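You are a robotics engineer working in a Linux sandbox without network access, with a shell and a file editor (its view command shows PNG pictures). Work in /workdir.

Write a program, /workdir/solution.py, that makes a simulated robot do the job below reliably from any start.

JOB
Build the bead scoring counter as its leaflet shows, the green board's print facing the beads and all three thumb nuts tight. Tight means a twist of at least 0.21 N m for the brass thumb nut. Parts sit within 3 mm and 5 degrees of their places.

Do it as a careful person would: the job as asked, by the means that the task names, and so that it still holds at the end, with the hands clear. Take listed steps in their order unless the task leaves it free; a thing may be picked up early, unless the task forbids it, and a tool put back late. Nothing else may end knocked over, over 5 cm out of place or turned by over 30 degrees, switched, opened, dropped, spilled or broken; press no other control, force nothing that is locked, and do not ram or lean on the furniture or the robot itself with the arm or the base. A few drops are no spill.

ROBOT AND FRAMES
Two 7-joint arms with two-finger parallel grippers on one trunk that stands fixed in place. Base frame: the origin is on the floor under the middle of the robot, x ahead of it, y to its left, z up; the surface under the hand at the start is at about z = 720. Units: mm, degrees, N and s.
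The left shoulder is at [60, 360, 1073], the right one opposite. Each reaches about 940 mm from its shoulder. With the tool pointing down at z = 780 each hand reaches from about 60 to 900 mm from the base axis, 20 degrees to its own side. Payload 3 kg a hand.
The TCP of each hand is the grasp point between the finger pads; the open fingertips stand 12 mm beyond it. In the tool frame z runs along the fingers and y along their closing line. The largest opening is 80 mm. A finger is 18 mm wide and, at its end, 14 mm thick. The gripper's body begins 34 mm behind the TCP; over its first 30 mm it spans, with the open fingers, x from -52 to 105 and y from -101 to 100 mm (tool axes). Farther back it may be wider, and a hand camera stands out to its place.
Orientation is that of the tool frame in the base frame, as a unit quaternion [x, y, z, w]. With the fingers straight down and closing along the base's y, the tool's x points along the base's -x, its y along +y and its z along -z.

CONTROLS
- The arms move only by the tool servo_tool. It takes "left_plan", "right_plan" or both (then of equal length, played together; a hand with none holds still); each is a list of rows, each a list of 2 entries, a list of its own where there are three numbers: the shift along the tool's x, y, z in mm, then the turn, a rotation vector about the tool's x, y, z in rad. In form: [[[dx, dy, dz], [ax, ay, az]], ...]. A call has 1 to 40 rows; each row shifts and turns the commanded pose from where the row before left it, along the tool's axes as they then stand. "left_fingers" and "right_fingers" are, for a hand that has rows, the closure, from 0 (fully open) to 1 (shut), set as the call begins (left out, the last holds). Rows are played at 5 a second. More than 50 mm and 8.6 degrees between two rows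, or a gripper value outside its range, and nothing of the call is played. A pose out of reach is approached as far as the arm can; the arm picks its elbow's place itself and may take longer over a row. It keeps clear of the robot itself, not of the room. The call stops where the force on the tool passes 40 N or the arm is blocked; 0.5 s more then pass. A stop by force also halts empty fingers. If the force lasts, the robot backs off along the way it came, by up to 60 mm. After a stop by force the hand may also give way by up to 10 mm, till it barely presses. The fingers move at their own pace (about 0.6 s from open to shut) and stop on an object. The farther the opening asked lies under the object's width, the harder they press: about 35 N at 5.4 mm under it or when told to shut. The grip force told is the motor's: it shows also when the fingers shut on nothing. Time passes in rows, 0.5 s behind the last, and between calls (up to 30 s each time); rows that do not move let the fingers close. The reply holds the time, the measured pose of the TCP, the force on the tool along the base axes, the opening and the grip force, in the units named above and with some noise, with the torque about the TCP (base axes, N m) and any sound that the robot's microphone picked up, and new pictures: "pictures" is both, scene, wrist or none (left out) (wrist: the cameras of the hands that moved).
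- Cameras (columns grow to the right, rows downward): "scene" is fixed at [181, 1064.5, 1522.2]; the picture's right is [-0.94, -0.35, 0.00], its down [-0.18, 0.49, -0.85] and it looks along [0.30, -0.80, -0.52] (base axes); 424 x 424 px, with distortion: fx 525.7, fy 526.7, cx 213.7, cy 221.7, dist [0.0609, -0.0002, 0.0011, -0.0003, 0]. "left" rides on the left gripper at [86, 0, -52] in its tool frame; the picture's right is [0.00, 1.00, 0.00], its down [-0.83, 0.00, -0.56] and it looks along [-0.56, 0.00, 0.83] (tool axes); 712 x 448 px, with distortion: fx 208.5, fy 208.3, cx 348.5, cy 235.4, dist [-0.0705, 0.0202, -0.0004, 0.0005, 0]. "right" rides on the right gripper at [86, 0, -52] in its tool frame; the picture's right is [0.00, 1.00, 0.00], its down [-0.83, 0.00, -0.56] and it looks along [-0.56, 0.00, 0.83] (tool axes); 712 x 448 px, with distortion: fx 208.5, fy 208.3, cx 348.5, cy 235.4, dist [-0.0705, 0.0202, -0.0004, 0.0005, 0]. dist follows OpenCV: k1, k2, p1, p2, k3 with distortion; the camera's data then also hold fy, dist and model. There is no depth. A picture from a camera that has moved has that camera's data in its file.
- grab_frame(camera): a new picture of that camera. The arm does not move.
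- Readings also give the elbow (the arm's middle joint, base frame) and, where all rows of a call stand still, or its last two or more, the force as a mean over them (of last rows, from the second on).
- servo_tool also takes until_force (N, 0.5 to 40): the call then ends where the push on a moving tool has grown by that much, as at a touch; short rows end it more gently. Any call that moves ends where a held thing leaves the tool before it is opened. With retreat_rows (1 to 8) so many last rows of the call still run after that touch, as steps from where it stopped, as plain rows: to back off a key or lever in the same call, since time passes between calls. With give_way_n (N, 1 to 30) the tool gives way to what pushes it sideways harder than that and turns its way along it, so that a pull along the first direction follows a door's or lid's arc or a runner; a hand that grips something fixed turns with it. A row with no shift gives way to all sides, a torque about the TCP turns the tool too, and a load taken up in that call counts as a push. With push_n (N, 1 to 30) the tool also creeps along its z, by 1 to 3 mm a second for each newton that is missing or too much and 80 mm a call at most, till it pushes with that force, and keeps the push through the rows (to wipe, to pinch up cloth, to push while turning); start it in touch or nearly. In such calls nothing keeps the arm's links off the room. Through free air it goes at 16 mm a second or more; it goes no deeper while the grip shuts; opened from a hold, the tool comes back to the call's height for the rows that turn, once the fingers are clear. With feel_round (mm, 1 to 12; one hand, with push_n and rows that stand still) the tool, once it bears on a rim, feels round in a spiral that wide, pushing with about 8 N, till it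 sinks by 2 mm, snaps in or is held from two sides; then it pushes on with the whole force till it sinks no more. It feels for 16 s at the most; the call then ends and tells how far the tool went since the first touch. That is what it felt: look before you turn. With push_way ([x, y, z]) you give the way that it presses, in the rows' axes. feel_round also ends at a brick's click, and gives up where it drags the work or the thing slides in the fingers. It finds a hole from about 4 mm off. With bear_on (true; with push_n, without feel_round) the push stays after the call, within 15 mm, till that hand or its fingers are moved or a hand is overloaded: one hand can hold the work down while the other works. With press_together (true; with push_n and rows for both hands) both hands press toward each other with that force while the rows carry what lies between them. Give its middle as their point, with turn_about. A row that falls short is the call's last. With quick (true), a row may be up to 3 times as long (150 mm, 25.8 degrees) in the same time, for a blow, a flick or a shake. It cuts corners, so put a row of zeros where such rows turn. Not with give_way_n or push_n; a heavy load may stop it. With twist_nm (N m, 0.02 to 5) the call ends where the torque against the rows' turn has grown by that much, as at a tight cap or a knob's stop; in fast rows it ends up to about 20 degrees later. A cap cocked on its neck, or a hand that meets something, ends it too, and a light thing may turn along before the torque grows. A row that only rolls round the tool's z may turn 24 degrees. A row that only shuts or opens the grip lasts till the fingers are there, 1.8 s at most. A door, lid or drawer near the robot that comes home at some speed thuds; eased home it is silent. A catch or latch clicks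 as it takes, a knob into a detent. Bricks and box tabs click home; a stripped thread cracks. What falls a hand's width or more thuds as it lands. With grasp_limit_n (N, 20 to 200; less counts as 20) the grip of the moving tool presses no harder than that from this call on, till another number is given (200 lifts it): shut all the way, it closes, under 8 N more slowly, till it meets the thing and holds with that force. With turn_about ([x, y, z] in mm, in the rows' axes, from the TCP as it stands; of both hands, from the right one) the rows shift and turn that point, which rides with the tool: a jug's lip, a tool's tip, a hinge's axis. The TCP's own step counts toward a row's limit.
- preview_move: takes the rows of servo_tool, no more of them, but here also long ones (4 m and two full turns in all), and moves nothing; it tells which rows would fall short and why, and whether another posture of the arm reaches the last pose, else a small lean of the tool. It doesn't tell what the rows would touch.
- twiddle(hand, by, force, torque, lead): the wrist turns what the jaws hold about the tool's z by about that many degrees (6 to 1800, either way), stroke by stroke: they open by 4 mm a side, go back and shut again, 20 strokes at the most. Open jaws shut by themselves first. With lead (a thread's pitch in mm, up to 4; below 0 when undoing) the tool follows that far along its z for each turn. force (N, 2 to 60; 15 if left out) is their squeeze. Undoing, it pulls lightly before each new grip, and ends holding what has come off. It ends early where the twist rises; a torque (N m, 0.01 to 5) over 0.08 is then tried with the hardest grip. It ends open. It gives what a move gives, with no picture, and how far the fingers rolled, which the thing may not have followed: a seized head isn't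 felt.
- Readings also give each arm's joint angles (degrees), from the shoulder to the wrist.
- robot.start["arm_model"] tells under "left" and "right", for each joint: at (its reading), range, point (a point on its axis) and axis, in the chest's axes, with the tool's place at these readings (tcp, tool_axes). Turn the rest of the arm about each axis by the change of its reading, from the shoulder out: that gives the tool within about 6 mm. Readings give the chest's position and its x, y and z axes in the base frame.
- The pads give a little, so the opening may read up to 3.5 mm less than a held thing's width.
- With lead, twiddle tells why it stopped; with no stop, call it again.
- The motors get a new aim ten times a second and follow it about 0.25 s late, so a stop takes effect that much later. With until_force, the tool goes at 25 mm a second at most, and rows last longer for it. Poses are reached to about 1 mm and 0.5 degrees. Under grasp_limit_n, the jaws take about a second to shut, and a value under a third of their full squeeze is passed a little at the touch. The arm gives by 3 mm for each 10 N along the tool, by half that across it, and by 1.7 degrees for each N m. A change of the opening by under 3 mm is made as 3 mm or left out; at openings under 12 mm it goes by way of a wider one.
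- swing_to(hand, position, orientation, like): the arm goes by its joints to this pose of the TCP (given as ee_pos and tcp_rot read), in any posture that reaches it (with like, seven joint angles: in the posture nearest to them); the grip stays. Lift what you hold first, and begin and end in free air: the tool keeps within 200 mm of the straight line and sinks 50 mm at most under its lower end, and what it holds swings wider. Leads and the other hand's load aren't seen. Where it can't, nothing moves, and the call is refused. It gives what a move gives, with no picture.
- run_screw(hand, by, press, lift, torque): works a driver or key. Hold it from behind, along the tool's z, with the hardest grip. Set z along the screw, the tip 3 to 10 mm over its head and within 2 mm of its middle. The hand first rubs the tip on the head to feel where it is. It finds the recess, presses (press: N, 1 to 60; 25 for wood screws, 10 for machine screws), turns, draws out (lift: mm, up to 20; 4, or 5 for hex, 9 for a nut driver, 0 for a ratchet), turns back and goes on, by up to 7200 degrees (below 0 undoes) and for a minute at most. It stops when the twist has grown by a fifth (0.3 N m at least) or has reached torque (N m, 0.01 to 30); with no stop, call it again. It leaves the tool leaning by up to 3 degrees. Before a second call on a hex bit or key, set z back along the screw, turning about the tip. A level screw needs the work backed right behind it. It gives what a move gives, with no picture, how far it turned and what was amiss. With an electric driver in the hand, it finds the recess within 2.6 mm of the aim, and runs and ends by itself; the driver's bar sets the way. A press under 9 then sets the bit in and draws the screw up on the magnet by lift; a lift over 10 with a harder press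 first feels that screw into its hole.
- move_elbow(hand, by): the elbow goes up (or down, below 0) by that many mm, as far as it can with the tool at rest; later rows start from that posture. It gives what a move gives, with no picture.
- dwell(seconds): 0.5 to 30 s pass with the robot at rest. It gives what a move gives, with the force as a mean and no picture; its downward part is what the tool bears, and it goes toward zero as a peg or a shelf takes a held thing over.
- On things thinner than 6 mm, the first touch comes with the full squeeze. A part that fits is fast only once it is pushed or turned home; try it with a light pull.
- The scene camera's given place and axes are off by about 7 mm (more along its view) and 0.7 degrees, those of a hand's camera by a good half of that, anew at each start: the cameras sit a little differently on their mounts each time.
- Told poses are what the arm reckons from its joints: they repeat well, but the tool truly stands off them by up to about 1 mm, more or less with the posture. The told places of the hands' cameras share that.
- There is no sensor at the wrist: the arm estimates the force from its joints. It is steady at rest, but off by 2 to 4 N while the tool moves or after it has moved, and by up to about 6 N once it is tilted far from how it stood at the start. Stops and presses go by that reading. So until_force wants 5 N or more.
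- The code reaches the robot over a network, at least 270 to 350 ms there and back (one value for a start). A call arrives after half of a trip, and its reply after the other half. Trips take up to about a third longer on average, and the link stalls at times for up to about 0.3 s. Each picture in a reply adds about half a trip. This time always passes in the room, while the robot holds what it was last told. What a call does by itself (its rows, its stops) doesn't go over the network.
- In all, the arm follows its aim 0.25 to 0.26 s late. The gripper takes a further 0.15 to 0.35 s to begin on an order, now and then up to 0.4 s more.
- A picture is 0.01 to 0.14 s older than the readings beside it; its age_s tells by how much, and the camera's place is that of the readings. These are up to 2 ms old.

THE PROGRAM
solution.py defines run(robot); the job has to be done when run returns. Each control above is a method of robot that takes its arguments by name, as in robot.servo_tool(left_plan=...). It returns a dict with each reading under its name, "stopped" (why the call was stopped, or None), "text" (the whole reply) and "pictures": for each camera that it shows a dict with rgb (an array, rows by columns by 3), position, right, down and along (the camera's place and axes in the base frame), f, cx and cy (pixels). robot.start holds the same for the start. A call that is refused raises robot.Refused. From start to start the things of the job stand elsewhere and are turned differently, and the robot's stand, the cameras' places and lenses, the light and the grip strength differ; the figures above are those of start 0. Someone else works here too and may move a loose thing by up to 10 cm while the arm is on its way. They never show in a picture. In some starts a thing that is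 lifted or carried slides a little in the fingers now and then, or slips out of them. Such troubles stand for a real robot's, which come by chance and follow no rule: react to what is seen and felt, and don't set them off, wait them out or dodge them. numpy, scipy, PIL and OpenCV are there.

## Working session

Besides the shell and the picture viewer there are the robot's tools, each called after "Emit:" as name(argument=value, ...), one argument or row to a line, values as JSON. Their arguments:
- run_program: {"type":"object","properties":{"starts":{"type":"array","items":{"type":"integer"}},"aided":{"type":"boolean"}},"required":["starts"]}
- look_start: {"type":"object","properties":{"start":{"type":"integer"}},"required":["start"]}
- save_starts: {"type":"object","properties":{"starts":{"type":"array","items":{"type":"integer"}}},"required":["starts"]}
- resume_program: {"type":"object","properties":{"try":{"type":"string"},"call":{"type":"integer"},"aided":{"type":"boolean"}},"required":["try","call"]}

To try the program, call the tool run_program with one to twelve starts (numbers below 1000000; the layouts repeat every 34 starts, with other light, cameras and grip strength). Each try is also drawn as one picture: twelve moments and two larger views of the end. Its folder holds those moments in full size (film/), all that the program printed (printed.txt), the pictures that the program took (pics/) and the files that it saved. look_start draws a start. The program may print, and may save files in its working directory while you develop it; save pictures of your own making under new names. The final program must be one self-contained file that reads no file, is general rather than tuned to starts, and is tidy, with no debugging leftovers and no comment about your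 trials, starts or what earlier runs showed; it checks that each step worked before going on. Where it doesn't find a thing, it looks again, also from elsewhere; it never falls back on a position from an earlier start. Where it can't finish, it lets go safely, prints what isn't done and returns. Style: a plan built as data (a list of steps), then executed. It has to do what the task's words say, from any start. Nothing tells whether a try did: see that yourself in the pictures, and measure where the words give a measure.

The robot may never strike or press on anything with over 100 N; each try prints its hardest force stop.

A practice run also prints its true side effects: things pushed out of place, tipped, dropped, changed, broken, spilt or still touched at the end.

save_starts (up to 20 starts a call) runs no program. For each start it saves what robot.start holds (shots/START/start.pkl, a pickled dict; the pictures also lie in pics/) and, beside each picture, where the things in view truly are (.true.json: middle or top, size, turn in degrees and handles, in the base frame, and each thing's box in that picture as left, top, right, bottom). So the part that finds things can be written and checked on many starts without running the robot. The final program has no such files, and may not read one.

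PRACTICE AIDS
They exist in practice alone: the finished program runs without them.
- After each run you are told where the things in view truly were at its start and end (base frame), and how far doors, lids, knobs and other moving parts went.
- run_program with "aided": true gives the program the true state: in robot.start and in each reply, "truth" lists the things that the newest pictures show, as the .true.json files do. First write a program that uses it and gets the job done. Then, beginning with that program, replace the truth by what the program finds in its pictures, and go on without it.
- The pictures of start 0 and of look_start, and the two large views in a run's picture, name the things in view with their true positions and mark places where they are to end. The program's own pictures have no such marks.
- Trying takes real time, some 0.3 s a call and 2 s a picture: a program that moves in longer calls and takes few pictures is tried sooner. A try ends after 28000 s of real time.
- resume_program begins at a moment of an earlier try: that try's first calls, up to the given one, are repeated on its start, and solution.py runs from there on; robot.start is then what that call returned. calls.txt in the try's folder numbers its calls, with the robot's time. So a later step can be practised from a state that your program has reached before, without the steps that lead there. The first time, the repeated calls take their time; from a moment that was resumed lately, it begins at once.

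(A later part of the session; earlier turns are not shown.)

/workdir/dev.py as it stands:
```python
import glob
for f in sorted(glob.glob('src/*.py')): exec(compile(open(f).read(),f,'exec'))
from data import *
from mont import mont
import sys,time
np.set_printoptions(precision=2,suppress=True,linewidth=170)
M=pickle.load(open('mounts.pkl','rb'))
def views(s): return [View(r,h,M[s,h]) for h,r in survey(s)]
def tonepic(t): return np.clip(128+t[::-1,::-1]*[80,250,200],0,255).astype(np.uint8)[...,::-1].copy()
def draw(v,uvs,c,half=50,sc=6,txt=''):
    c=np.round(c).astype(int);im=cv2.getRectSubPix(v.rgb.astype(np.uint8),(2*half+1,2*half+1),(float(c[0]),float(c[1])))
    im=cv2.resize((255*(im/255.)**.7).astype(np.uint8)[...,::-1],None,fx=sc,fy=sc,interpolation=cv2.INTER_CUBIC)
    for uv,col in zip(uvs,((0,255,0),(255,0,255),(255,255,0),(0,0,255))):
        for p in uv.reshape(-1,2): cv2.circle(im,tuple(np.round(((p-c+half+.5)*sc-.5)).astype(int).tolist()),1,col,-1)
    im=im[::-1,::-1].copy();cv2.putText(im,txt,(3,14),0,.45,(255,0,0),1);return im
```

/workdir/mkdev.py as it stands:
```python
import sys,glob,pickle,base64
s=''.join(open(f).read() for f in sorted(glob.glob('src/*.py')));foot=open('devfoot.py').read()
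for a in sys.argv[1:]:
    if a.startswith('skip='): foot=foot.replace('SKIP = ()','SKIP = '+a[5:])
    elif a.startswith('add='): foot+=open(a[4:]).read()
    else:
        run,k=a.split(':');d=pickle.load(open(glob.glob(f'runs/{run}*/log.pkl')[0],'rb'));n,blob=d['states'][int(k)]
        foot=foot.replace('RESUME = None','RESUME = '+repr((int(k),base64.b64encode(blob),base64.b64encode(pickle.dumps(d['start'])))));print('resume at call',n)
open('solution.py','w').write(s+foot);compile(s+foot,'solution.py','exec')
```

```bash
cd /workdir && sed -n 290,570p src/h_job.py
```

```text
            self.bring_into_open([item])
            carry, item = best_carry(world, kind, index, self.hands)
        if not item:
            raise Trouble(f"no {kind} is to be seen")
        if carry.room < LEAST:
            raise Trouble(f"no hand gets at the {kind}")
        return self.pick(item, carry), (level(carry.put[0], carry.pick[0][2] + TIP + 10 - TABLE), carry.put[1])

    def shows_bead(self, hand, colour, index, number):
        """Looks whether the beads on a rod reach up to this one."""
        centre = self.world.rod(index, BASE_TOP + BEAD_HEIGHT * (number - 0.5))
        return any(tops_stack(hand.view(*hand.route(level(centre - shift, TRAVEL), tool_axes()), step=48), centre, colour)
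                   for shift in ([90, 0, 0], [130, -40 * hand.arm.side, 0]))

    def thread_bead(self, colour, index, number):
        """Puts a bead on its rod, unless one that has slipped from the fingers is there already."""
        if not (colour in self.world.missing() and self.shows_bead(self.hands[0], colour, index, number)):
            hand, hover = self.fetch(colour, index)
            self.feel_past_shoulder(hand, *self.put_over_tips(hand, BEAD, hover, index, SHOULDER - 1, 25, 1.8))
            hand.release(44)
            if not self.shows_bead(hand, colour, index, number):
                raise Trouble("the bead is not on the rod")
        self.world.stacks[index] = number

    # The board

    def take_board(self):
        world = self.world
        world.board = world.board or find_board(self.look_round(SURVEY))
        if not world.board:
            raise Trouble("the board is not to be seen")
        hand = self.use(min(self.hands, key=lambda hand: np.linalg.norm(hand.arm.points[0] - world.board[0])))
        axes = frame(yaw_of(world.board[1]))
        view = hand.view(*hand.route(level(world.board[0] - 150 * axes[:, 0], TRAVEL), axes @ tool_axes(0, 10)),
                         opening=80, step=48).past(world.bead_columns())
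        *board, share = fit_board(view, world.board, [4, 4, 0.3, 0, 1, 2])
        if share < 0.3:
            world.board = None
            raise Trouble("the board is not where it was")
        self.note_board(board)
        board, blank, axes = world.board, shows_blank(view, board), frame(yaw_of(board[1]))
        (place, tool), room = plan_board(world, hand, blank)
        if room < LEAST:
            raise Trouble("the board is out of reach")
        hand.lift_elbow()
        hand.move(*hand.route(place - 50 * tool[:, 2], tool), opening=GRIPS["board"].opening, step=40)
        hand.descend(place, tool)
        hand.grip("board")
        up, along = -tool[:, 2], axes[:, 1] * (-1 if blank else 1)
        offset = board[0] - hand.pose[0]
        hand.carry("board", (hand.pose[0] + up * (offset @ up) + along * (offset @ along),
                             np.c_[np.cross(along, up), along, up]))
        world.board = None
        hand.move((place + 25 * up, tool), step=3)
        return hand

    def place_board(self):
        world, goal = self.world, self.world.seated_board()
        hand = self.use(self.holder("board") or self.take_board())
        watcher, (place, tool) = self.other(hand), hand.pose_for(goal)
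        behind = (block(hand.part, [0, -BOARD_HALF, 0], [0, BOARD_HALF, 0]) - goal[0]) @ goal[1][:, 0]
        free = behind.min() > 5 and degrees_between(hand.part[1], goal[1]) < 40
        hand.move(*hand.route(place + 30 * UP + 10 * goal[1][:, 0], tool, TIP + 25 if free else BOARD_TRAVEL), step=15)
        view = self.front_view(watcher)
        for offset in (0, -1.5, 1.5, 0, -3, 3):
            hand.part = self.sight_board(view, hand.part, 0.3)
            if self.seat_board(hand, offset) and self.sight_board(watcher.view(), hand.part, 0.3)[0][2] < BOARD_TOP + 4:
                break
            hand.move(hand.rise(place[2] + 30), step=4)
            view = watcher.view()
        else:
            raise Trouble("the board does not go into the groove")
        world.board = goal
        hand.release(20)
        hand.move(hand.rise(), step=15)
        world.board = self.sight_board(watcher.view(), goal, 2)
        watcher.park()
        if world.board[0][2] > BOARD_TOP + 4:
            raise Trouble("the board is not down in its groove")
        world.board_in = True

    def seat_board(self, hand, offset):
        """Feels for the groove with a corner of the board, then swings the rest in. Tells whether it went down."""
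        place, axes = self.world.seated_board()
        end = np.sign((hand.pose[0] - hand.part[0]) @ axes[:, 1])
        rim, corner = level(place + offset * axes[:, 0], BASE_TOP + BOARD_HEIGHT), (0, end * BOARD_HALF, -BOARD_HEIGHT)
        inward, leaning, upright = -28 * end, entry_tilt(end), entry_tilt(end, 0)

        def tool_at(x, z, tilt):
            return hand.pose_for(eased((rim, axes), corner, (x, inward, z), tilt))

        def lower(x, tilt):
            """Gives the height over the rim at which the corner comes to rest."""
            hand.move(tool_at(x, -6, tilt), step=0.8, until_force=7)
            return hand.pose[0][2] - tool_at(x, 0, tilt)[0][2]

        hand.move(tool_at(3, 9, leaning), tool_at(-2.5, 4, leaning), step=4, angle=2)
        touch = lower(-2.5, leaning)
        if touch > -4:
            rim = rim + touch * UP
            hand.ease_in((rim, axes), corner, [((-2.5, inward, -1), leaning), ((6, inward, -1), leaning),
                                               ((1.5, inward, -1.5), upright)])
            if lower(0.5, upright) > -3.5:
                return False
        hand.ease_in((rim, axes), corner, [((0, inward, -5), upright), ((0, 2 * end, -4), (-3 * end, 0, 0)),
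                                           ((0, 2 * end, -4), (0, 0, 0)), ((0, 0, -21), (0, -1.7, 0))])
        return hand.part[0][2] < BOARD_TOP + 5

    def sight_board(self, view, expected, lean):
        """The pose of the board over the frame, where it may lean by so many degrees."""
        *board, share = fit_board(view.past(self.world.bead_columns()), expected, [lean, 5, 3, 3, lean / 2, 0])
        if share < 0.25:
            raise Trouble("the board is not to be seen at the frame")
        return board

    # The bar

    def take_bar(self):
        """Gives the hand and a pose in front of the tips."""
        world, opening = self.world, GRIPS["bar"].opening
        world.bar = world.bar or find_bar(self.unscreened(self.look_round(SURVEY)))
        if not world.bar:
            raise Trouble("the bar is not to be seen")
        if plan_bar(world, self.hands).room < ENOUGH:
            self.bring_into_open([item for item in world.loose if inside(world.bar, item.place, 85, 40)])
        carry, planned = plan_bar(world, self.hands), world.bar
        if carry.room < LEAST:
            raise Trouble("no hand gets at the bar")
        hand, (place, tool) = self.use(carry.hand), carry.pick
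        self.sight_bar(hand.view(*hand.route(level(place, TRAVEL), tool), opening=opening, step=48))
        hand.lift_elbow()
        self.sight_bar(hand.view((place + 70 * UP, tool)))
        hand.descend(*carried(carry.pick, planned, world.bar))
        hand.grip("bar")
        axes = frame(lean_and_yaw(hand.pose[1])[1] + 90)
        hand.carry("bar", (hand.pose[0] + axes @ ((world.bar[0] - hand.pose[0]) @ axes * [0, 1, 1]), axes))
        world.bar = None
        return hand, (level(carry.put[0] - 60 * world.base[1][:, 0], place[2] + TIP + 10 - TABLE), carry.put[1])

    def sight_bar(self, view):
        world = self.world
        *bar, share = fit(self.unscreened([view]), BAR, *world.bar, SLIDE_AND_TURN, (6, 4, 2, 1.2))
        world.bar = bar if share > 0.55 else None
        if not world.bar:
            raise Trouble("the bar has been moved")

    def shows_bar(self, hand):
        """Looks whether the bar lies on the shoulders of the rods."""
        seat = self.world.seated_bar()
        for pose in (hand.rise(), (level(seat[0], TRAVEL), tool_axes())):
            top, _, share = fit([hand.view(*hand.route(*pose), step=20)], BAR, *seat, [1.5, 1.5, 3, 2, 2, 1])
            if share > 0.6 and top[2] < seat[0][2] + 2.5:
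                return True
        return False

    def place_bar(self):
        """Puts the bar on the rods, unless it has come to lie there at an earlier attempt."""
        if self.world.bar or not self.shows_bar(self.use(self.hands[0])):
            hand, hover = self.take_bar()
            self.put_over_tips(hand, BAR, hover, 1, SHOULDER + BAR_HEIGHT - 3, 6, 0.9)
            hand.release(68)
            if not self.shows_bar(hand):
                raise Trouble("the bar is not down on the rods' shoulders")
        self.world.bar_on = True

    # The nuts

    def place_nut(self, index):
        if not self.world.nuts_on[index]:
            hand, hover = self.fetch("nut", index)
            self.put_over_tips(hand, NUT, hover, index, TIP + 2, 6, 0.9)
            hand.load, self.world.nuts_on[index] = None, True
            self.screw(hand)
            hand.release(40)
        self.tighten_nut(index)

    def screw(self, hand):
        """Turns the nut as far as the wrist goes. Tells whether it has shown signs of holding back."""
        gap, degrees = hand.gap, hand.roll_left(1)
        return hand.roll(degrees, THREAD * degrees / 360, twist_nm=TWIST) or abs(hand.gap - gap) > 0.35

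    def tighten_nut(self, index):
        world = self.world
        put = at_rod(world, index, "nut")
        hand = self.use(max(self.hands, key=lambda hand: min(put(hand, 0)[1], ENOUGH)))
        (place, tool), low, holding_back = put(hand, 0)[0], SHOULDER + BAR_HEIGHT + grasp_height(0), False
        top = self.sight_nut(hand, index, (level(place, TIP + 40), tool))
        hand.descend(level(top, low), tool)
        for _ in range(18):
            if hand.gap > 35 or hand.roll_left(1) < 100:
                if hand.gap < 35:
                    hand.release(40)
                hand.roll(-hand.roll_left(-1), hand.aim[0][2] - low)
                hand.grip("nut", NUT_SQUEEZE)
            if holding_back and self.holds_fast(hand):
                hand.release(40)
                break
            holding_back = self.screw(hand)
        else:
            raise Trouble("the nut does not draw tight")
        seat = world.rod(index, SHOULDER + BAR_HEIGHT + NUT_HEIGHT)
        top, _, share = fit([hand.view(hand.rise(TIP + 40), step=10)], NUT, seat, np.eye(3), [1.5, 1.5, 1.5, 0, 0, 0])
        if share > 0.35 and top[2] > seat[2] + 2.5:
            raise Trouble("the nut has jammed above the bar")

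    def sight_nut(self, hand, index, pose):
        """The middle of the top of the nut on a rod."""
        for shift in ([0, 0, 0], [-20, 0, 25]):
            view = hand.view(*hand.route(pose[0] + shift, pose[1], TIP + 40), opening=40, step=20)
            top, _, share = best_fit([view], NUT, [self.world.rod(index, TIP + z) for z in (-2, 1, 4)], np.eye(3),
                                     [1.5, 1.5, 1.5, 0, 0, 0])
            if share > 0.35:
                return top
        self.world.nuts_on[index] = False
        raise Trouble("the nut is not on the rod")

    def holds_fast(self, hand):
        """Turns on in steps. A tight nut stays behind, and its knurls work the fingers open and shut again."""
        worked = 0
        for step in range(8):
            gap = hand.gap
            hand.roll(12)
            worked += abs(hand.gap - gap) * (abs(hand.gap - gap) > 0.15)
            if worked > 2 or (step >= 3 and worked < 0.5):
                break
        return worked > 2

    # The end, and what follows a Trouble

    def right_board(self):
        """The board has play in its groove. A finger eases it forward, or else the bead that it leans on back."""
        world, hand = self.world, self.use(max(self.hands, key=lambda hand: hand.arm.side))
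        (back, left, _), tool = world.base[1].T, world.base[1] @ tool_axes(90, -85)
        edge = level(world.base[0] + GROOVE * back + (BOARD_HALF + 3) * left, SHOULDER - 23)
        bead, lookout = world.rod(0, BASE_TOP + 4.5 * BEAD_HEIGHT) + 6 * left, edge - 35 * back + 40 * left
        view, nudges = hand.view(*hand.route(lookout, tool), opening=70, step=30), {-1: 0, 1: 0}
        for allowed in np.linspace(1.5, 2.2, 8):       # one degree puts the board's middle 1.3 mm out
            lean = board_lean(view, world.seated_bar())
            if lean is None:
                raise Trouble("the edge of the board is not to be seen")
            if abs(lean) < allowed:
                return
            way, face = (-1, edge + 1.5 * back) if lean > 0 else (1, bead - 17.2 * back)
            nudges[way] += 1
            end = face + way * (hand.gap / 2 + 0.6 * nudges[way]) * back
            start = end - way * 14 * back
            hand.move((start + 45 * left, tool), step=15)
            hand.move((start, tool), step=5, until_force=8)
            hand.move((end, tool), step=0.8, rest=1)
            hand.move((start, tool), step=2)
            view = hand.view((start + 45 * left, tool), (lookout, tool), step=10)
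        raise Trouble("the board leans")

    def clear_hands(self):
        for hand in self.hands:
            hand.park()

    def recover(self):
        """Takes the hands up, lays back small parts and looks for what has fallen."""
        for hand in self.hands:
            hand.withdraw()
        for hand in self.hands:
            if hand.load and hand.load.kind not in ("board", "frame"):
                self.set_down(hand, *hand.load.origin)
        if self.world.leaflet:
            self.take_stock()

    def give_up(self):
        """Puts back what the hands hold and takes them away."""
        for hand in list(self.hands):
            with contextlib.suppress(Trouble):
                hand.withdraw()
                if hand.load:
                    self.set_down(hand, *hand.load.origin)
                hand.park()
```

```bash
cd /workdir && python mkdev.py && tail -5 solution.py && cat t43.py t44.py && ls runs | tail -12 && df -h . | tail -1
```

```text
    _init = Hand.__init__
    def __init(self, robot, name):
        _init(self, robot, name)
        if RESUME: self.reply = robot.now
    Hand.__init__ = __init
from lg import *
for run in sys.argv[1:]:
    L=Log(run);print(run);last=None
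    for n,e in L.log.items():
        st=e['stack'];r=e['reply'];h='left' if 'left_plan' in e['args'] else 'right'
        if ('bring_into_open' in st and ('grip' in st or 'release' in st)) or ('recover' in st and 'recover' not in L.log[n-1]['stack']):
            k=n-1 if 'recover' in st else n
            e=L.log[k];r=e['reply'];h='left' if 'left_plan' in e['args'] else 'right';p,R=tool_pose(r,h)
            print('  ',k,e['step'],'TROUBLE' if k<n else '','/'.join(x for x in e['stack'] if x not in('play','move'))[-40:],h,p,round(np.linalg.norm(lean_and_yaw(R)[0])),round(lean_and_yaw(R)[1]))
    for n in L.pics(fn='right_board'):
        w=L.state(23)[0];print('   lean',n,board_lean(L.view(n),w.seated_bar()))
from lg import *
for run in sorted(glob.glob('runs/024*')+glob.glob('runs/020*')):
    if not glob.glob(run+'/log.pkl'): continue
    L=Log(run[5:]);out=[];N=0
    grips=[n for n,e in L.log.items() if e['stack'][-3:-2]==['grip'] and 'tighten_nut' not in e['stack']]
    seen={}
    for n in L.pics(fn='put_over_tips'):
        g=max(k for k in grips if k<n);seen[g]=seen.get(g,0)+1
        if seen[g]>1: out.append(f'again{n}');continue
        v=L.view(n);tp=tool_pose(L.log[g]['reply'],v.hand);st=L.log[n]['step']
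        if st==19: continue
        shape,z=(NUT,734) if st>19 else (BEAD,730)
        ex=carried((level(tp[0],z),frame(lean_and_yaw(tp[1])[1]+90)),tp,(v.tcp,v.tool))
        p,a,s=fit([v],shape,*ex,IN_PADS,(6,4,2,1.2));d=(p-ex[0])@ex[1];ang=np.degrees(np.arccos(min(1,a[:,2]@ex[1][:,2])));N+=1
        if abs(d[2])>1.6 or abs(d[1])>2.5 or ang>5 or s<.45: out.append(f'{n}(st{st}) d={d.round(1)} ang={ang:.0f} s={s:.2f}')
    print(run,N,*out,sep=' | ')
024_start44
024_start45
024_start50
024_start58
025_start35
025_start36
025_start37
025_start39
025_start40
025_start42
025_start44
025_start46
/dev/vda        252G  3.9G   78G   5% /
```

Emit:
run_program(
  starts=[47,48,49,51,52,53,54,55],
)

```text
start 47: the program ran to its end; ended at 1185 s after 406 calls; force stops 0; side effects: none; picture: runs/026_start47/film.png
truly, at the start (base frame, mm): white score bead middle [905.0, 257.0, 730.0], turned -152.0 degrees; white score bead middle [750.0, 236.0, 730.0], turned -170.0 degrees; white score bead middle [520.0, 187.0, 730.0], turned 19.0 degrees; white score bead middle [704.0, 166.0, 730.0], turned -44.0 degrees; black score bead middle [706.0, 98.0, 730.0], turned -138.0 degrees; yellow score bead middle [441.0, -302.0, 730.0], turned 18.0 degrees; yellow score bead middle [561.0, -243.0, 730.0], turned -96.0 degrees; yellow score bead middle [554.0, 280.0, 730.0], turned -139.0 degrees; yellow score bead middle [736.0, 335.0, 730.0], turned -88.0 degrees; black score bead middle [408.0, 263.0, 730.0], turned -164.0 degrees; red score bead middle [640.0, 220.0, 730.0], turned -166.0 degrees; red score bead middle [523.0, -5.0, 730.0], turned 85.0 degrees; red score bead middle [377.0, -238.0, 730.0], turned 162.0 degrees; red score bead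 middle [770.0, -20.0, 730.0], turned 173.0 degrees; black score bead middle [445.0, 66.0, 730.0], turned -67.0 degrees; green back board middle [750.0, -179.0, 803.0], turned -77.0 degrees
truly, at the end (base frame, mm): white score bead middle [600.0, 74.0, 810.0], turned 97.0 degrees; white score bead middle [600.0, 73.0, 750.0], turned -148.0 degrees; white score bead middle [600.0, 73.0, 770.0], turned -1.0 degrees; white score bead middle [600.0, 73.0, 790.0], turned -44.0 degrees; black score bead middle [599.0, -50.0, 830.0], turned -136.0 degrees; yellow score bead middle [600.0, 12.0, 810.0], turned 59.0 degrees; yellow score bead middle [600.0, 12.0, 790.0], turned -96.0 degrees; yellow score bead middle [600.0, 12.0, 750.0], turned -177.0 degrees; yellow score bead middle [600.0, 12.0, 770.0], turned -99.0 degrees; black score bead middle [600.0, 12.0, 830.0], turned -164.0 degrees; red score bead middle [599.0, -50.0, 790.0], turned -76.0 degrees; red score bead middle [599.0, -50.0, 810.0], turned 114.0 degrees; red score bead middle [600.0, -50.0, 750.0], turned 162.0 degrees; red score bead middle [600.0, -50.0, 770.0], turned 173.0 degrees; black score bead middle [600.0, 74.0, 830.0], turned -65.0 degrees; green back board middle [625.0, 11.0, 804.0], turned -90.0 degrees
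The counter is built.
calls 406 t 1184.8 heard []

start 48: the program ran to its end; ended at 1125 s after 395 calls; force stops 0; side effects: none; picture: runs/026_start48/film.png
truly, at the start (base frame, mm): white score bead middle [811.0, 367.0, 730.0], turned -41.0 degrees; white score bead middle [393.0, 267.0, 730.0], turned 94.0 degrees; white score bead middle [734.0, 10.0, 730.0], turned 9.0 degrees; white score bead middle [590.0, 374.0, 730.0], turned 21.0 degrees; black score bead middle [563.0, 234.0, 730.0], turned -142.0 degrees; yellow score bead middle [469.0, -253.0, 730.0], turned -73.0 degrees; yellow score bead middle [501.0, -150.0, 730.0], turned -53.0 degrees; yellow score bead middle [718.0, 170.0, 730.0], turned -126.0 degrees; yellow score bead middle [752.0, 290.0, 730.0], turned -41.0 degrees; black score bead middle [418.0, -47.0, 730.0], turned 78.0 degrees; red score bead middle [757.0, 98.0, 730.0], turned 156.0 degrees; red score bead middle [627.0, 256.0, 730.0], turned 65.0 degrees; red score bead middle [402.0, -192.0, 730.0], turned -39.0 degrees; red score bead middle [514.0, 41.0, 730.0], turned 64.0 degrees; black score bead middle [453.0, 120.0, 730.0], turned 49.0 degrees; green back board middle [730.0, -120.0, 803.0], turned -80.0 degrees
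truly, at the end (base frame, mm): white score bead middle [600.0, 124.0, 810.0], turned -91.0 degrees; white score bead middle [600.0, 124.0, 770.0], turned 94.0 degrees; white score bead middle [600.0, 124.0, 790.0], turned 20.0 degrees; white score bead middle [600.0, 124.0, 750.0], turned 21.0 degrees; black score bead middle [599.0, 0.0, 830.0], turned -141.0 degrees; yellow score bead middle [600.0, 63.0, 790.0], turned -142.0 degrees; yellow score bead middle [600.0, 63.0, 750.0], turned -78.0 degrees; yellow score bead middle [600.0, 63.0, 810.0], turned -99.0 degrees; yellow score bead middle [600.0, 63.0, 770.0], turned -24.0 degrees; black score bead middle [601.0, 125.0, 830.0], turned 78.0 degrees; red score bead middle [600.0, 0.0, 750.0], turned 116.0 degrees; red score bead middle [600.0, 0.0, 790.0], turned 5.0 degrees; red score bead middle [600.0, 0.0, 810.0], turned -40.0 degrees; red score bead middle [600.0, 0.0, 770.0], turned 84.0 degrees; black score bead middle [600.0, 62.0, 830.0], turned 52.0 degrees; green back board middle [624.0, 63.0, 804.0], turned -90.0 degrees
The counter is built.
calls 395 t 1124.5 heard []

start 49: the program ran to its end; ended at 1190 s after 414 calls; force stops 0; side effects: none; picture: runs/026_start49/film.png
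truly, at the start (base frame, mm): white score bead middle [374.0, 133.0, 730.0], turned 52.0 degrees; white score bead middle [749.0, 191.0, 730.0], turned -68.0 degrees; white score bead middle [488.0, 172.0, 730.0], turned 70.0 degrees; white score bead middle [469.0, 92.0, 730.0], turned 166.0 degrees; black score bead middle [471.0, -35.0, 730.0], turned 32.0 degrees; yellow score bead middle [730.0, -27.0, 730.0], turned -83.0 degrees; yellow score bead middle [719.0, -100.0, 730.0], turned -4.0 degrees; yellow score bead middle [679.0, 65.0, 730.0], turned -136.0 degrees; yellow score bead middle [777.0, 272.0, 730.0], turned -63.0 degrees; black score bead middle [593.0, 111.0, 730.0], turned -133.0 degrees; red score bead middle [678.0, 128.0, 730.0], turned -108.0 degrees; red score bead middle [700.0, 268.0, 730.0], turned 17.0 degrees; red score bead middle [534.0, -319.0, 730.0], turned -86.0 degrees; red score bead middle [798.0, -75.0, 730.0], turned -20.0 degrees; black score bead middle [483.0, -131.0, 730.0], turned -29.0 degrees; green back board middle [739.0, -266.0, 803.0], turned -96.0 degrees
truly, at the end (base frame, mm): white score bead middle [600.0, 24.0, 790.0], turned 40.0 degrees; white score bead middle [600.0, 25.0, 810.0], turned -66.0 degrees; white score bead middle [600.0, 24.0, 770.0], turned 78.0 degrees; white score bead middle [600.0, 24.0, 750.0], turned 166.0 degrees; black score bead middle [601.0, 24.0, 830.0], turned 44.0 degrees; yellow score bead middle [599.0, -38.0, 770.0], turned -73.0 degrees; yellow score bead middle [601.0, -38.0, 790.0], turned -114.0 degrees; yellow score bead middle [600.0, -38.0, 810.0], turned -107.0 degrees; yellow score bead middle [600.0, -38.0, 750.0], turned -54.0 degrees; black score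 bead middle [600.0, -100.0, 830.0], turned -7.0 degrees; red score bead middle [599.0, -100.0, 770.0], turned -44.0 degrees; red score bead middle [599.0, -100.0, 790.0], turned 16.0 degrees; red score bead middle [600.0, -100.0, 750.0], turned -66.0 degrees; red score bead middle [600.0, -100.0, 810.0], turned 20.0 degrees; black score bead middle [600.0, -38.0, 830.0], turned -25.0 degrees; green back board middle [621.0, -38.0, 804.0], turned -90.0 degrees
The counter is built.
calls 414 t 1189.8 heard []

start 51: the program ran to its end; ended at 1663 s after 629 calls; force stops 0; side effects: none; picture: runs/026_start51/film.png
truly, at the start (base frame, mm): white score bead middle [716.0, 238.0, 730.0], turned -41.0 degrees; white score bead middle [357.0, 46.0, 730.0], turned -148.0 degrees; white score bead middle [783.0, 102.0, 730.0], turned 114.0 degrees; white score bead middle [628.0, 304.0, 730.0], turned -149.0 degrees; black score bead middle [621.0, 154.0, 730.0], turned 66.0 degrees; yellow score bead middle [576.0, -145.0, 730.0], turned 99.0 degrees; yellow score bead middle [413.0, -270.0, 730.0], turned 140.0 degrees; yellow score bead middle [487.0, 341.0, 730.0], turned 168.0 degrees; yellow score bead middle [804.0, 284.0, 730.0], turned 2.0 degrees; black score bead middle [329.0, 180.0, 730.0], turned -95.0 degrees; red score bead middle [770.0, -25.0, 730.0], turned -3.0 degrees; red score bead middle [689.0, 167.0, 730.0], turned 14.0 degrees; red score bead middle [514.0, -46.0, 730.0], turned -150.0 degrees; red score bead middle [701.0, 67.0, 730.0], turned 173.0 degrees; black score bead middle [485.0, 233.0, 730.0], turned 72.0 degrees; green back board middle [764.0, -197.0, 803.0], turned -101.0 degrees
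truly, at the end (base frame, mm): white score bead middle [600.0, 73.0, 790.0], turned -42.0 degrees; white score bead middle [601.0, 73.0, 750.0], turned -145.0 degrees; white score bead middle [600.0, 73.0, 770.0], turned 153.0 degrees; white score bead middle [600.0, 73.0, 810.0], turned -131.0 degrees; black score bead middle [600.0, -50.0, 830.0], turned -173.0 degrees; yellow score bead middle [600.0, 11.0, 750.0], turned 93.0 degrees; yellow score bead middle [601.0, 12.0, 790.0], turned 141.0 degrees; yellow score bead middle [600.0, 12.0, 810.0], turned -71.0 degrees; yellow score bead middle [600.0, 11.0, 770.0], turned 32.0 degrees; black score bead middle [601.0, 74.0, 830.0], turned -90.0 degrees; red score bead middle [600.0, -51.0, 810.0], turned -7.0 degrees; red score bead middle [601.0, -50.0, 770.0], turned 44.0 degrees; red score bead middle [601.0, -51.0, 750.0], turned 171.0 degrees; red score bead middle [600.0, -50.0, 790.0], turned 13.0 degrees; black score bead middle [600.0, 11.0, 830.0], turned 69.0 degrees; green back board middle [621.0, 11.0, 804.0], turned -90.0 degrees
yellow bead 3 on the middle rod: it has slipped out of the fingers
board in the groove: the board does not go into the groove
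board in the groove: the board does not go into the groove
The counter is built.
calls 629 t 1662.6 heard [(88, 'thud')]

start 52: the program ran to its end; ended at 1144 s after 335 calls; force stops 0; side effects: none; picture: runs/026_start52/film.png
truly, at the start (base frame, mm): white score bead middle [613.0, 115.0, 730.0], turned -128.0 degrees; white score bead middle [483.0, 242.0, 730.0], turned 62.0 degrees; white score bead middle [842.0, 34.0, 730.0], turned -99.0 degrees; white score bead middle [735.0, -29.0, 730.0], turned -145.0 degrees; black score bead middle [728.0, -103.0, 730.0], turned 146.0 degrees; yellow score bead middle [774.0, 63.0, 730.0], turned -158.0 degrees; yellow score bead middle [629.0, -247.0, 730.0], turned -92.0 degrees; yellow score bead middle [655.0, 187.0, 730.0], turned -13.0 degrees; yellow score bead middle [744.0, 137.0, 730.0], turned -80.0 degrees; black score bead middle [467.0, -196.0, 730.0], turned -160.0 degrees; red score bead middle [849.0, 219.0, 730.0], turned 111.0 degrees; red score bead middle [745.0, 249.0, 730.0], turned -50.0 degrees; red score bead middle [446.0, 38.0, 730.0], turned 38.0 degrees; red score bead middle [523.0, 27.0, 730.0], turned -85.0 degrees; black score bead middle [811.0, 140.0, 730.0], turned -33.0 degrees; green back board middle [798.0, -267.0, 803.0], turned -90.0 degrees
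truly, at the end (base frame, mm): white score bead middle [649.0, 25.0, 750.0], turned -147.0 degrees; white score bead middle [650.0, 25.0, 770.0], turned 70.0 degrees; white score bead middle [478.0, 119.0, 730.0], turned 41.0 degrees; white score bead middle [650.0, 24.0, 790.0], turned 50.0 degrees; black score bead middle [728.0, -103.0, 730.0], turned 146.0 degrees; yellow score bead middle [774.0, 63.0, 730.0], turned -158.0 degrees; yellow score bead middle [629.0, -247.0, 730.0], turned -92.0 degrees; yellow score bead middle [655.0, 187.0, 730.0], turned -13.0 degrees; yellow score bead middle [744.0, 137.0, 730.0], turned -80.0 degrees; black score bead middle [467.0, -196.0, 730.0], turned -160.0 degrees; red score bead middle [849.0, 219.0, 730.0], turned 111.0 degrees; red score bead middle [745.0, 249.0, 730.0], turned -50.0 degrees; red score bead middle [446.0, 38.0, 730.0], turned 38.0 degrees; red score bead middle [523.0, 27.0, 730.0], turned -85.0 degrees; black score bead middle [811.0, 140.0, 730.0], turned -33.0 degrees; green back board middle [798.0, -267.0, 803.0], turned -90.0 degrees
bring awkward parts into the open: it is not as it seemed
bring awkward parts into the open: it is not as it seemed
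bring awkward parts into the open: it is not as it seemed
white bead 4 on the left rod: no white is to be seen
white bead 4 on the left rod: no white is to be seen
white bead 4 on the left rod: no white is to be seen
white bead 4 on the left rod: no white is to be seen
white bead 4 on the left rod: no white is to be seen
white bead 4 on the left rod: no white is to be seen
Not done: white bead 4 on the left rod; yellow bead 1 on the middle rod; yellow bead 2 on the middle rod; yellow bead 3 on the middle rod; yellow bead 4 on the middle rod; red bead 1 on the right rod; red bead 2 on the right rod; red bead 3 on the right rod; red bead 4 on the right rod; black bead on the left rod; black bead on the middle rod; black bead on the right rod; bring awkward nuts into the open; board in the groove; bar on the rods; nut tight on the left rod; nut tight on the middle rod; nut tight on the right rod; board upright; hands clear
calls 335 t 1143.5 heard []

start 53: the program ran to its end; ended at 1746 s after 610 calls; force stops 0; side effects: none; picture: runs/026_start53/film.png
truly, at the start (base frame, mm): white score bead middle [519.0, -123.0, 730.0], turned 77.0 degrees; white score bead middle [542.0, 73.0, 730.0], turned 19.0 degrees; white score bead middle [723.0, 46.0, 730.0], turned 38.0 degrees; white score bead middle [448.0, 40.0, 730.0], turned 37.0 degrees; black score bead middle [539.0, 151.0, 730.0], turned 171.0 degrees; yellow score bead middle [341.0, -292.0, 730.0], turned 8.0 degrees; yellow score bead middle [835.0, -102.0, 730.0], turned -48.0 degrees; yellow score bead middle [864.0, 86.0, 730.0], turned -63.0 degrees; yellow score bead middle [585.0, -1.0, 730.0], turned 51.0 degrees; black score bead middle [427.0, -110.0, 730.0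], turned -154.0 degrees; red score bead middle [735.0, -30.0, 730.0], turned 117.0 degrees; red score bead middle [663.0, 148.0, 730.0], turned -57.0 degrees; red score bead middle [544.0, -241.0, 730.0], turned -175.0 degrees; red score bead middle [811.0, -33.0, 730.0], turned -6.0 degrees; black score bead middle [509.0, -43.0, 730.0], turned 167.0 degrees; green back board middle [796.0, -355.0, 803.0], turned -73.0 degrees
truly, at the end (base frame, mm): white score bead middle [650.0, -76.0, 770.0], turned 76.0 degrees; white score bead middle [650.0, -77.0, 750.0], turned 19.0 degrees; white score bead middle [650.0, -77.0, 810.0], turned 35.0 degrees; white score bead middle [650.0, -76.0, 790.0], turned 37.0 degrees; black score bead middle [650.0, -138.0, 830.0], turned 173.0 degrees; yellow score bead middle [650.0, -138.0, 810.0], turned 31.0 degrees; yellow score bead middle [649.0, -138.0, 770.0], turned -151.0 degrees; yellow score bead middle [650.0, -139.0, 790.0], turned -64.0 degrees; yellow score bead middle [650.0, -138.0, 750.0], turned 101.0 degrees; black score bead middle [650.0, -76.0, 830.0], turned -151.0 degrees; red score bead middle [649.0, -201.0, 810.0], turned 98.0 degrees; red score bead middle [649.0, -200.0, 770.0], turned -58.0 degrees; red score bead middle [649.0, -200.0, 750.0], turned 175.0 degrees; red score bead middle [650.0, -200.0, 790.0], turned 133.0 degrees; black score bead middle [649.0, -201.0, 830.0], turned 165.0 degrees; green back board middle [673.0, -138.0, 804.0], turned -90.0 degrees
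bring awkward parts into the open: it has slipped out of the fingers
red bead 3 on the right rod: it has slipped out of the fingers
board in the groove: the arm fell short
bar on the rods: it has slipped out of the fingers
nut tight on the middle rod: it has slipped out of the fingers
nut tight on the right rod: it has slipped out of the fingers
The counter is built.
calls 610 t 1745.8 heard [(30, 'thud'), (177, 'thud'), (426, 'thud')]

start 54: the program ran to its end; ended at 1172 s after 412 calls; force stops 0; side effects: none; picture: runs/026_start54/film.png
truly, at the start (base frame, mm): white score bead middle [415.0, 318.0, 730.0], turned -118.0 degrees; white score bead middle [811.0, 144.0, 730.0], turned -115.0 degrees; white score bead middle [548.0, 194.0, 730.0], turned 126.0 degrees; white score bead middle [448.0, 161.0, 730.0], turned -11.0 degrees; black score bead middle [464.0, 77.0, 730.0], turned -103.0 degrees; yellow score bead middle [460.0, -107.0, 730.0], turned -53.0 degrees; yellow score bead middle [531.0, -25.0, 730.0], turned -88.0 degrees; yellow score bead middle [818.0, 212.0, 730.0], turned 120.0 degrees; yellow score bead middle [736.0, 305.0, 730.0], turned -173.0 degrees; black score bead middle [712.0, 231.0, 730.0], turned -98.0 degrees; red score bead middle [797.0, 298.0, 730.0], turned -158.0 degrees; red score bead middle [521.0, 269.0, 730.0], turned 145.0 degrees; red score bead middle [550.0, 48.0, 730.0], turned 67.0 degrees; red score bead middle [893.0, 347.0, 730.0], turned -100.0 degrees; black score bead middle [603.0, 364.0, 730.0], turned 98.0 degrees; green back board middle [770.0, -166.0, 803.0], turned -88.0 degrees
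truly, at the end (base frame, mm): white score bead middle [650.0, 124.0, 790.0], turned -118.0 degrees; white score bead middle [651.0, 123.0, 810.0], turned -115.0 degrees; white score bead middle [650.0, 123.0, 770.0], turned 75.0 degrees; white score bead middle [650.0, 124.0, 750.0], turned -11.0 degrees; black score bead middle [650.0, 124.0, 830.0], turned -103.0 degrees; yellow score bead middle [650.0, 61.0, 790.0], turned -59.0 degrees; yellow score bead middle [650.0, 62.0, 810.0], turned -82.0 degrees; yellow score bead middle [650.0, 62.0, 770.0], turned 128.0 degrees; yellow score bead middle [649.0, 62.0, 750.0], turned -174.0 degrees; black score bead middle [650.0, 0.0, 830.0], turned -19.0 degrees; red score bead middle [650.0, 0.0, 770.0], turned -157.0 degrees; red score bead middle [649.0, -1.0, 750.0], turned 141.0 degrees; red score bead middle [650.0, 0.0, 790.0], turned 39.0 degrees; red score bead middle [650.0, 0.0, 810.0], turned -39.0 degrees; black score bead middle [650.0, 61.0, 830.0], turned 88.0 degrees; green back board middle [673.0, 62.0, 804.0], turned -91.0 degrees
white bead 3 on the left rod: it is not there
The counter is built.
calls 412 t 1171.7 heard []

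start 55: the program ran to its end; ended at 1290 s after 448 calls; force stops 0; side effects: none; picture: runs/026_start55/film.png
truly, at the start (base frame, mm): white score bead middle [764.0, -28.0, 730.0], turned -114.0 degrees; white score bead middle [409.0, 155.0, 730.0], turned 115.0 degrees; white score bead middle [761.0, 146.0, 730.0], turned -167.0 degrees; white score bead middle [686.0, -32.0, 730.0], turned 42.0 degrees; black score bead middle [720.0, 46.0, 730.0], turned 99.0 degrees; yellow score bead middle [457.0, -376.0, 730.0], turned -158.0 degrees; yellow score bead middle [462.0, -116.0, 730.0], turned -110.0 degrees; yellow score bead middle [549.0, 51.0, 730.0], turned -72.0 degrees; yellow score bead middle [850.0, 142.0, 730.0], turned -152.0 degrees; black score bead middle [377.0, -170.0, 730.0], turned -125.0 degrees; red score bead middle [721.0, -145.0, 730.0], turned -85.0 degrees; red score bead middle [475.0, 136.0, 730.0], turned -65.0 degrees; red score bead middle [518.0, -11.0, 730.0], turned 60.0 degrees; red score bead middle [427.0, -7.0, 730.0], turned 36.0 degrees; black score bead middle [590.0, 195.0, 730.0], turned -172.0 degrees; green back board middle [766.0, -278.0, 803.0], turned -105.0 degrees
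truly, at the end (base frame, mm): white score bead middle [600.0, -26.0, 790.0], turned -54.0 degrees; white score bead middle [600.0, -26.0, 770.0], turned 95.0 degrees; white score bead middle [600.0, -27.0, 750.0], turned -157.0 degrees; white score bead middle [600.0, -26.0, 810.0], turned 171.0 degrees; black score bead middle [599.0, -151.0, 830.0], turned 91.0 degrees; yellow score bead middle [600.0, -89.0, 770.0], turned -158.0 degrees; yellow score bead middle [600.0, -89.0, 750.0], turned -111.0 degrees; yellow score bead middle [600.0, -89.0, 790.0], turned -50.0 degrees; yellow score bead middle [601.0, -89.0, 810.0], turned 9.0 degrees; black score bead middle [600.0, -26.0, 830.0], turned -126.0 degrees; red score bead middle [599.0, -150.0, 810.0], turned 149.0 degrees; red score bead middle [600.0, -151.0, 750.0], turned -63.0 degrees; red score bead middle [599.0, -151.0, 790.0], turned 112.0 degrees; red score bead middle [599.0, -150.0, 770.0], turned 30.0 degrees; black score bead middle [600.0, -89.0, 830.0], turned -171.0 degrees; green back board middle [621.0, -89.0, 804.0], turned -90.0 degrees
white bead 1 on the left rod: it is not there
The counter is built.
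calls 448 t 1290.2 heard []
```

```bash
cd /workdir && cat lg.py && cat ed.py && python t43.py 026_start52 026_start49 026_start51 026_start55 026_start53 026_start47 026_start48 026_start54
```

```text
from dev import *
import types
class Log:
    def __init__(s, pref):
        s.dir=glob.glob(f'runs/{pref}*')[0] if not glob.glob(f'runs/{pref}') else f'runs/{pref}'
        d=pickle.load(open(s.dir+'/log.pkl','rb')); s.log={e['n']:e for e in d['log']}; s.states=d['states']; s.start=d['start']
    def state(s,k=None):
        d=pickle.loads(s.states[max(s.states) if k is None else k][1]); w=World(); vars(w).update(d['world']); w.loose=[Loose(*i) for i in d['world']['loose']]
        return w,d
    def mount(s,h): return s.state()[1]['hands'][h][0]
    def reply(s,n):
        r=dict(s.log[n]['reply']); r['pictures']={h:dict(c,rgb=cv2.imdecode(r['jpg'][h],1)[...,::-1].copy()) for h,c in r['pictures'].items()}; return r
    def view(s,n,h=None):
        r=s.reply(n); h=h or next(iter(r['pictures'])); return View(r,h,s.mount(h))
    def pics(s,step=None,fn=None): return [n for n,e in s.log.items() if e['reply']['pictures'] and (step is None or e['step']==step) and (fn is None or fn in e['stack'])]
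    def show(s,a,b):
        for n in range(a,b+1):
            if n not in s.log: continue
            e=s.log[n];r=e['reply'];h='left' if 'left_plan' in e['args'] or e['args'].get('hand')=='left' else 'right'
            print(n,round(r['time_s']),'/'.join(x for x in e['stack'] if x not in('play','move'))[-44:],h[0],np.round(r[h+'_ee_pos'],1),'gap',r[h+'_finger_gap'],'F',r[h+'_force'],'T',r[h+'_wrist_torque'],'PIC' if r['pictures'] else '',(r['stopped'] or '')[:50])
def bgr(v): return v.rgb.astype(np.uint8)[...,::-1].copy()
def over(v,shape,pose,col=(0,255,0),im=None):
    im=bgr(v) if im is None else im
    for p in v.project(pose[0]+shape.edges(v,*pose).mean(1)@pose[1].T): cv2.circle(im,tuple(np.round(p).astype(int).tolist()),1,col,-1)
    return im
def sub(f,a,b):
    s=open(f).read(); assert s.count(a)==1,(f,a,s.count(a)); open(f,'w').write(s.replace(a,b))
def between(f,a,b,new):
    s=open(f).read(); i=s.index(a); j=s.index(b,i); open(f,'w').write(s[:i]+new+s[j:])
A,B,C,D,E,H,G,J,Z=['src/'+n+'.py' for n in 'a_camera b_shapes c_find d_arm e_world f_hand g_plan h_job z_run'.split()]
026_start52
   20 1  _awkward/bring_into_open/take_frame/grip right [649.4 -37.8 885.5] 0 0
   25 1 TROUBLE clear_awkward/bring_into_open/pick/view left [843.7  32.6 792.6] 30 -160
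   46 1 TROUBLE clear_awkward/bring_into_open/pick/view left [842.   33.3 790.8] 30 -160
   55 1 TROUBLE clear_awkward/bring_into_open/pick/view left [842.1  33.4 791.2] 30 -160
   78 1  clear_awkward/bring_into_open/pick/grip left [841.7  32.5 737.1] 30 -160
   82 1  awkward/bring_into_open/set_down/release left [479.3 118.7 735.8] 30 -20
   94 1  ard/bring_into_open/return_frame/release right [649.5 -37.6 885.8] 0 0
   140 5 TROUBLE thread_bead/shows_bead/<genexpr>/view right [518.4 -16.6 984.7] 0 0
   176 5 TROUBLE thread_bead/shows_bead/<genexpr>/view right [518.8 -15.9 984.7] 0 0
   213 5 TROUBLE thread_bead/shows_bead/<genexpr>/view right [518.9 -17.  984.1] 0 0
   250 5 TROUBLE thread_bead/shows_bead/<genexpr>/view right [519.4 -16.1 983.7] 0 0
   287 5 TROUBLE thread_bead/shows_bead/<genexpr>/view right [519.6 -16.5 984.3] 0 0
026_start49
   343 22  lace_nut/fetch/bring_into_open/pick/grip left [767.6  27.6 733.5] 5 30
   347 22  t/fetch/bring_into_open/set_down/release left [479.9  -0.9 734.3] 5 0
   lean 403 3.19411244907223
   lean 408 -1.6730932743167684
   lean 413 -1.3552686028813017
026_start51
   88 8 TROUBLE thread_bead/put_over_tips left [560.  128.  984.7] 0 40
   304 18 TROUBLE place_board/view left [399.4 152.1 935. ] 12 -35
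   376 18 TROUBLE place_board/view left [397.9 152.1 935. ] 12 -35
   lean 593 2.6314764069559535
   lean 598 -2.1678987446917692
   lean 603 -2.162685413576043
   lean 608 -2.0078089437567788
   lean 613 -2.040697281413231
   lean 618 -2.1130668446559717
   lean 623 -2.151050570597559
   lean 628 -2.1728691518725367
026_start55
   20 2 TROUBLE thread_bead/fetch/pick/view right [409.5 155.5 789.4] 5 40
   379 22  lace_nut/fetch/bring_into_open/pick/grip right [ 519.3 -149.7  736.6] 20 0
   383 22  t/fetch/bring_into_open/set_down/release right [479.5   0.8 734.7] 20 20
   lean 442 3.1870203972696327
   lean 447 -1.42619275697793
026_start53
   21 1  _awkward/bring_into_open/take_frame/grip left [ 648.4 -137.8  888.2] 0 0
   28 1  clear_awkward/bring_into_open/pick/grip right [ 834.6 -103.4  736.1] 10 -10
   30 1 TROUBLE clear_awkward/bring_into_open/set_down right [ 459.8 -178.2  932.6] 10 0
   49 1  clear_awkward/bring_into_open/pick/grip right [811.  -33.1 735.2] 10 -150
   53 1  awkward/bring_into_open/set_down/release right [399.9 -40.7 734. ] 10 -10
   65 1  ard/bring_into_open/return_frame/release left [ 648.5 -137.5  888.5] 0 0
   177 12 TROUBLE thread_bead/put_over_tips right [ 539.4 -129.3  984.2] 5 -40
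   299 18 TROUBLE place_board/front_view/view left [445.7   1.8 932.2] 12 -35
   332 19 TROUBLE place_bar/put_over_tips right [ 683.5 -352.7  821.2] 0 103
   425 21  lace_nut/fetch/bring_into_open/pick/grip right [ 729.7 -182.3  736.4] 20 180
   426 21 TROUBLE place_nut/fetch/bring_into_open/set_down right [ 729.6 -183.4  959.8] 20 -180
   456 21  lace_nut/fetch/bring_into_open/pick/grip right [ 731.1 -183.8  735.7] 20 -180
   460 21  t/fetch/bring_into_open/set_down/release right [479.6  -1.1 734.8] 20 10
   520 22  lace_nut/fetch/bring_into_open/pick/grip right [ 767.2 -121.7  735.9] 15 150
   523 22 TROUBLE place_nut/fetch/bring_into_open/set_down right [479.6  -0.8 760.9] 15 0
   lean 609 0.09872578399567715
026_start47
   22 1  _awkward/bring_into_open/take_frame/grip left [600.6  12.7 884.9] 0 0
   29 1  clear_awkward/bring_into_open/pick/grip right [770.1 -19.2 733.2] 5 20
   33 1  awkward/bring_into_open/set_down/release right [ 480.4 -139.4  733.3] 5 20
   45 1  ard/bring_into_open/return_frame/release left [601.   12.  885.3] 1 0
   lean 400 3.2193868648919914
   lean 405 1.2885116827449752
026_start48
   lean 384 1.5139580559733763
   lean 389 -2.2129614020733843
   lean 394 0.007607551657726476
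026_start54
   42 4 TROUBLE thread_bead/fetch/pick/view left [415.2 317.1 789.2] 5 40
   346 22  lace_nut/fetch/bring_into_open/pick/grip right [ 882.5 -218.7  736.1] 15 180
   350 22  t/fetch/bring_into_open/set_down/release right [480.3  -0.8 734.9] 15 0
   lean 411 0.4691936745799927
```

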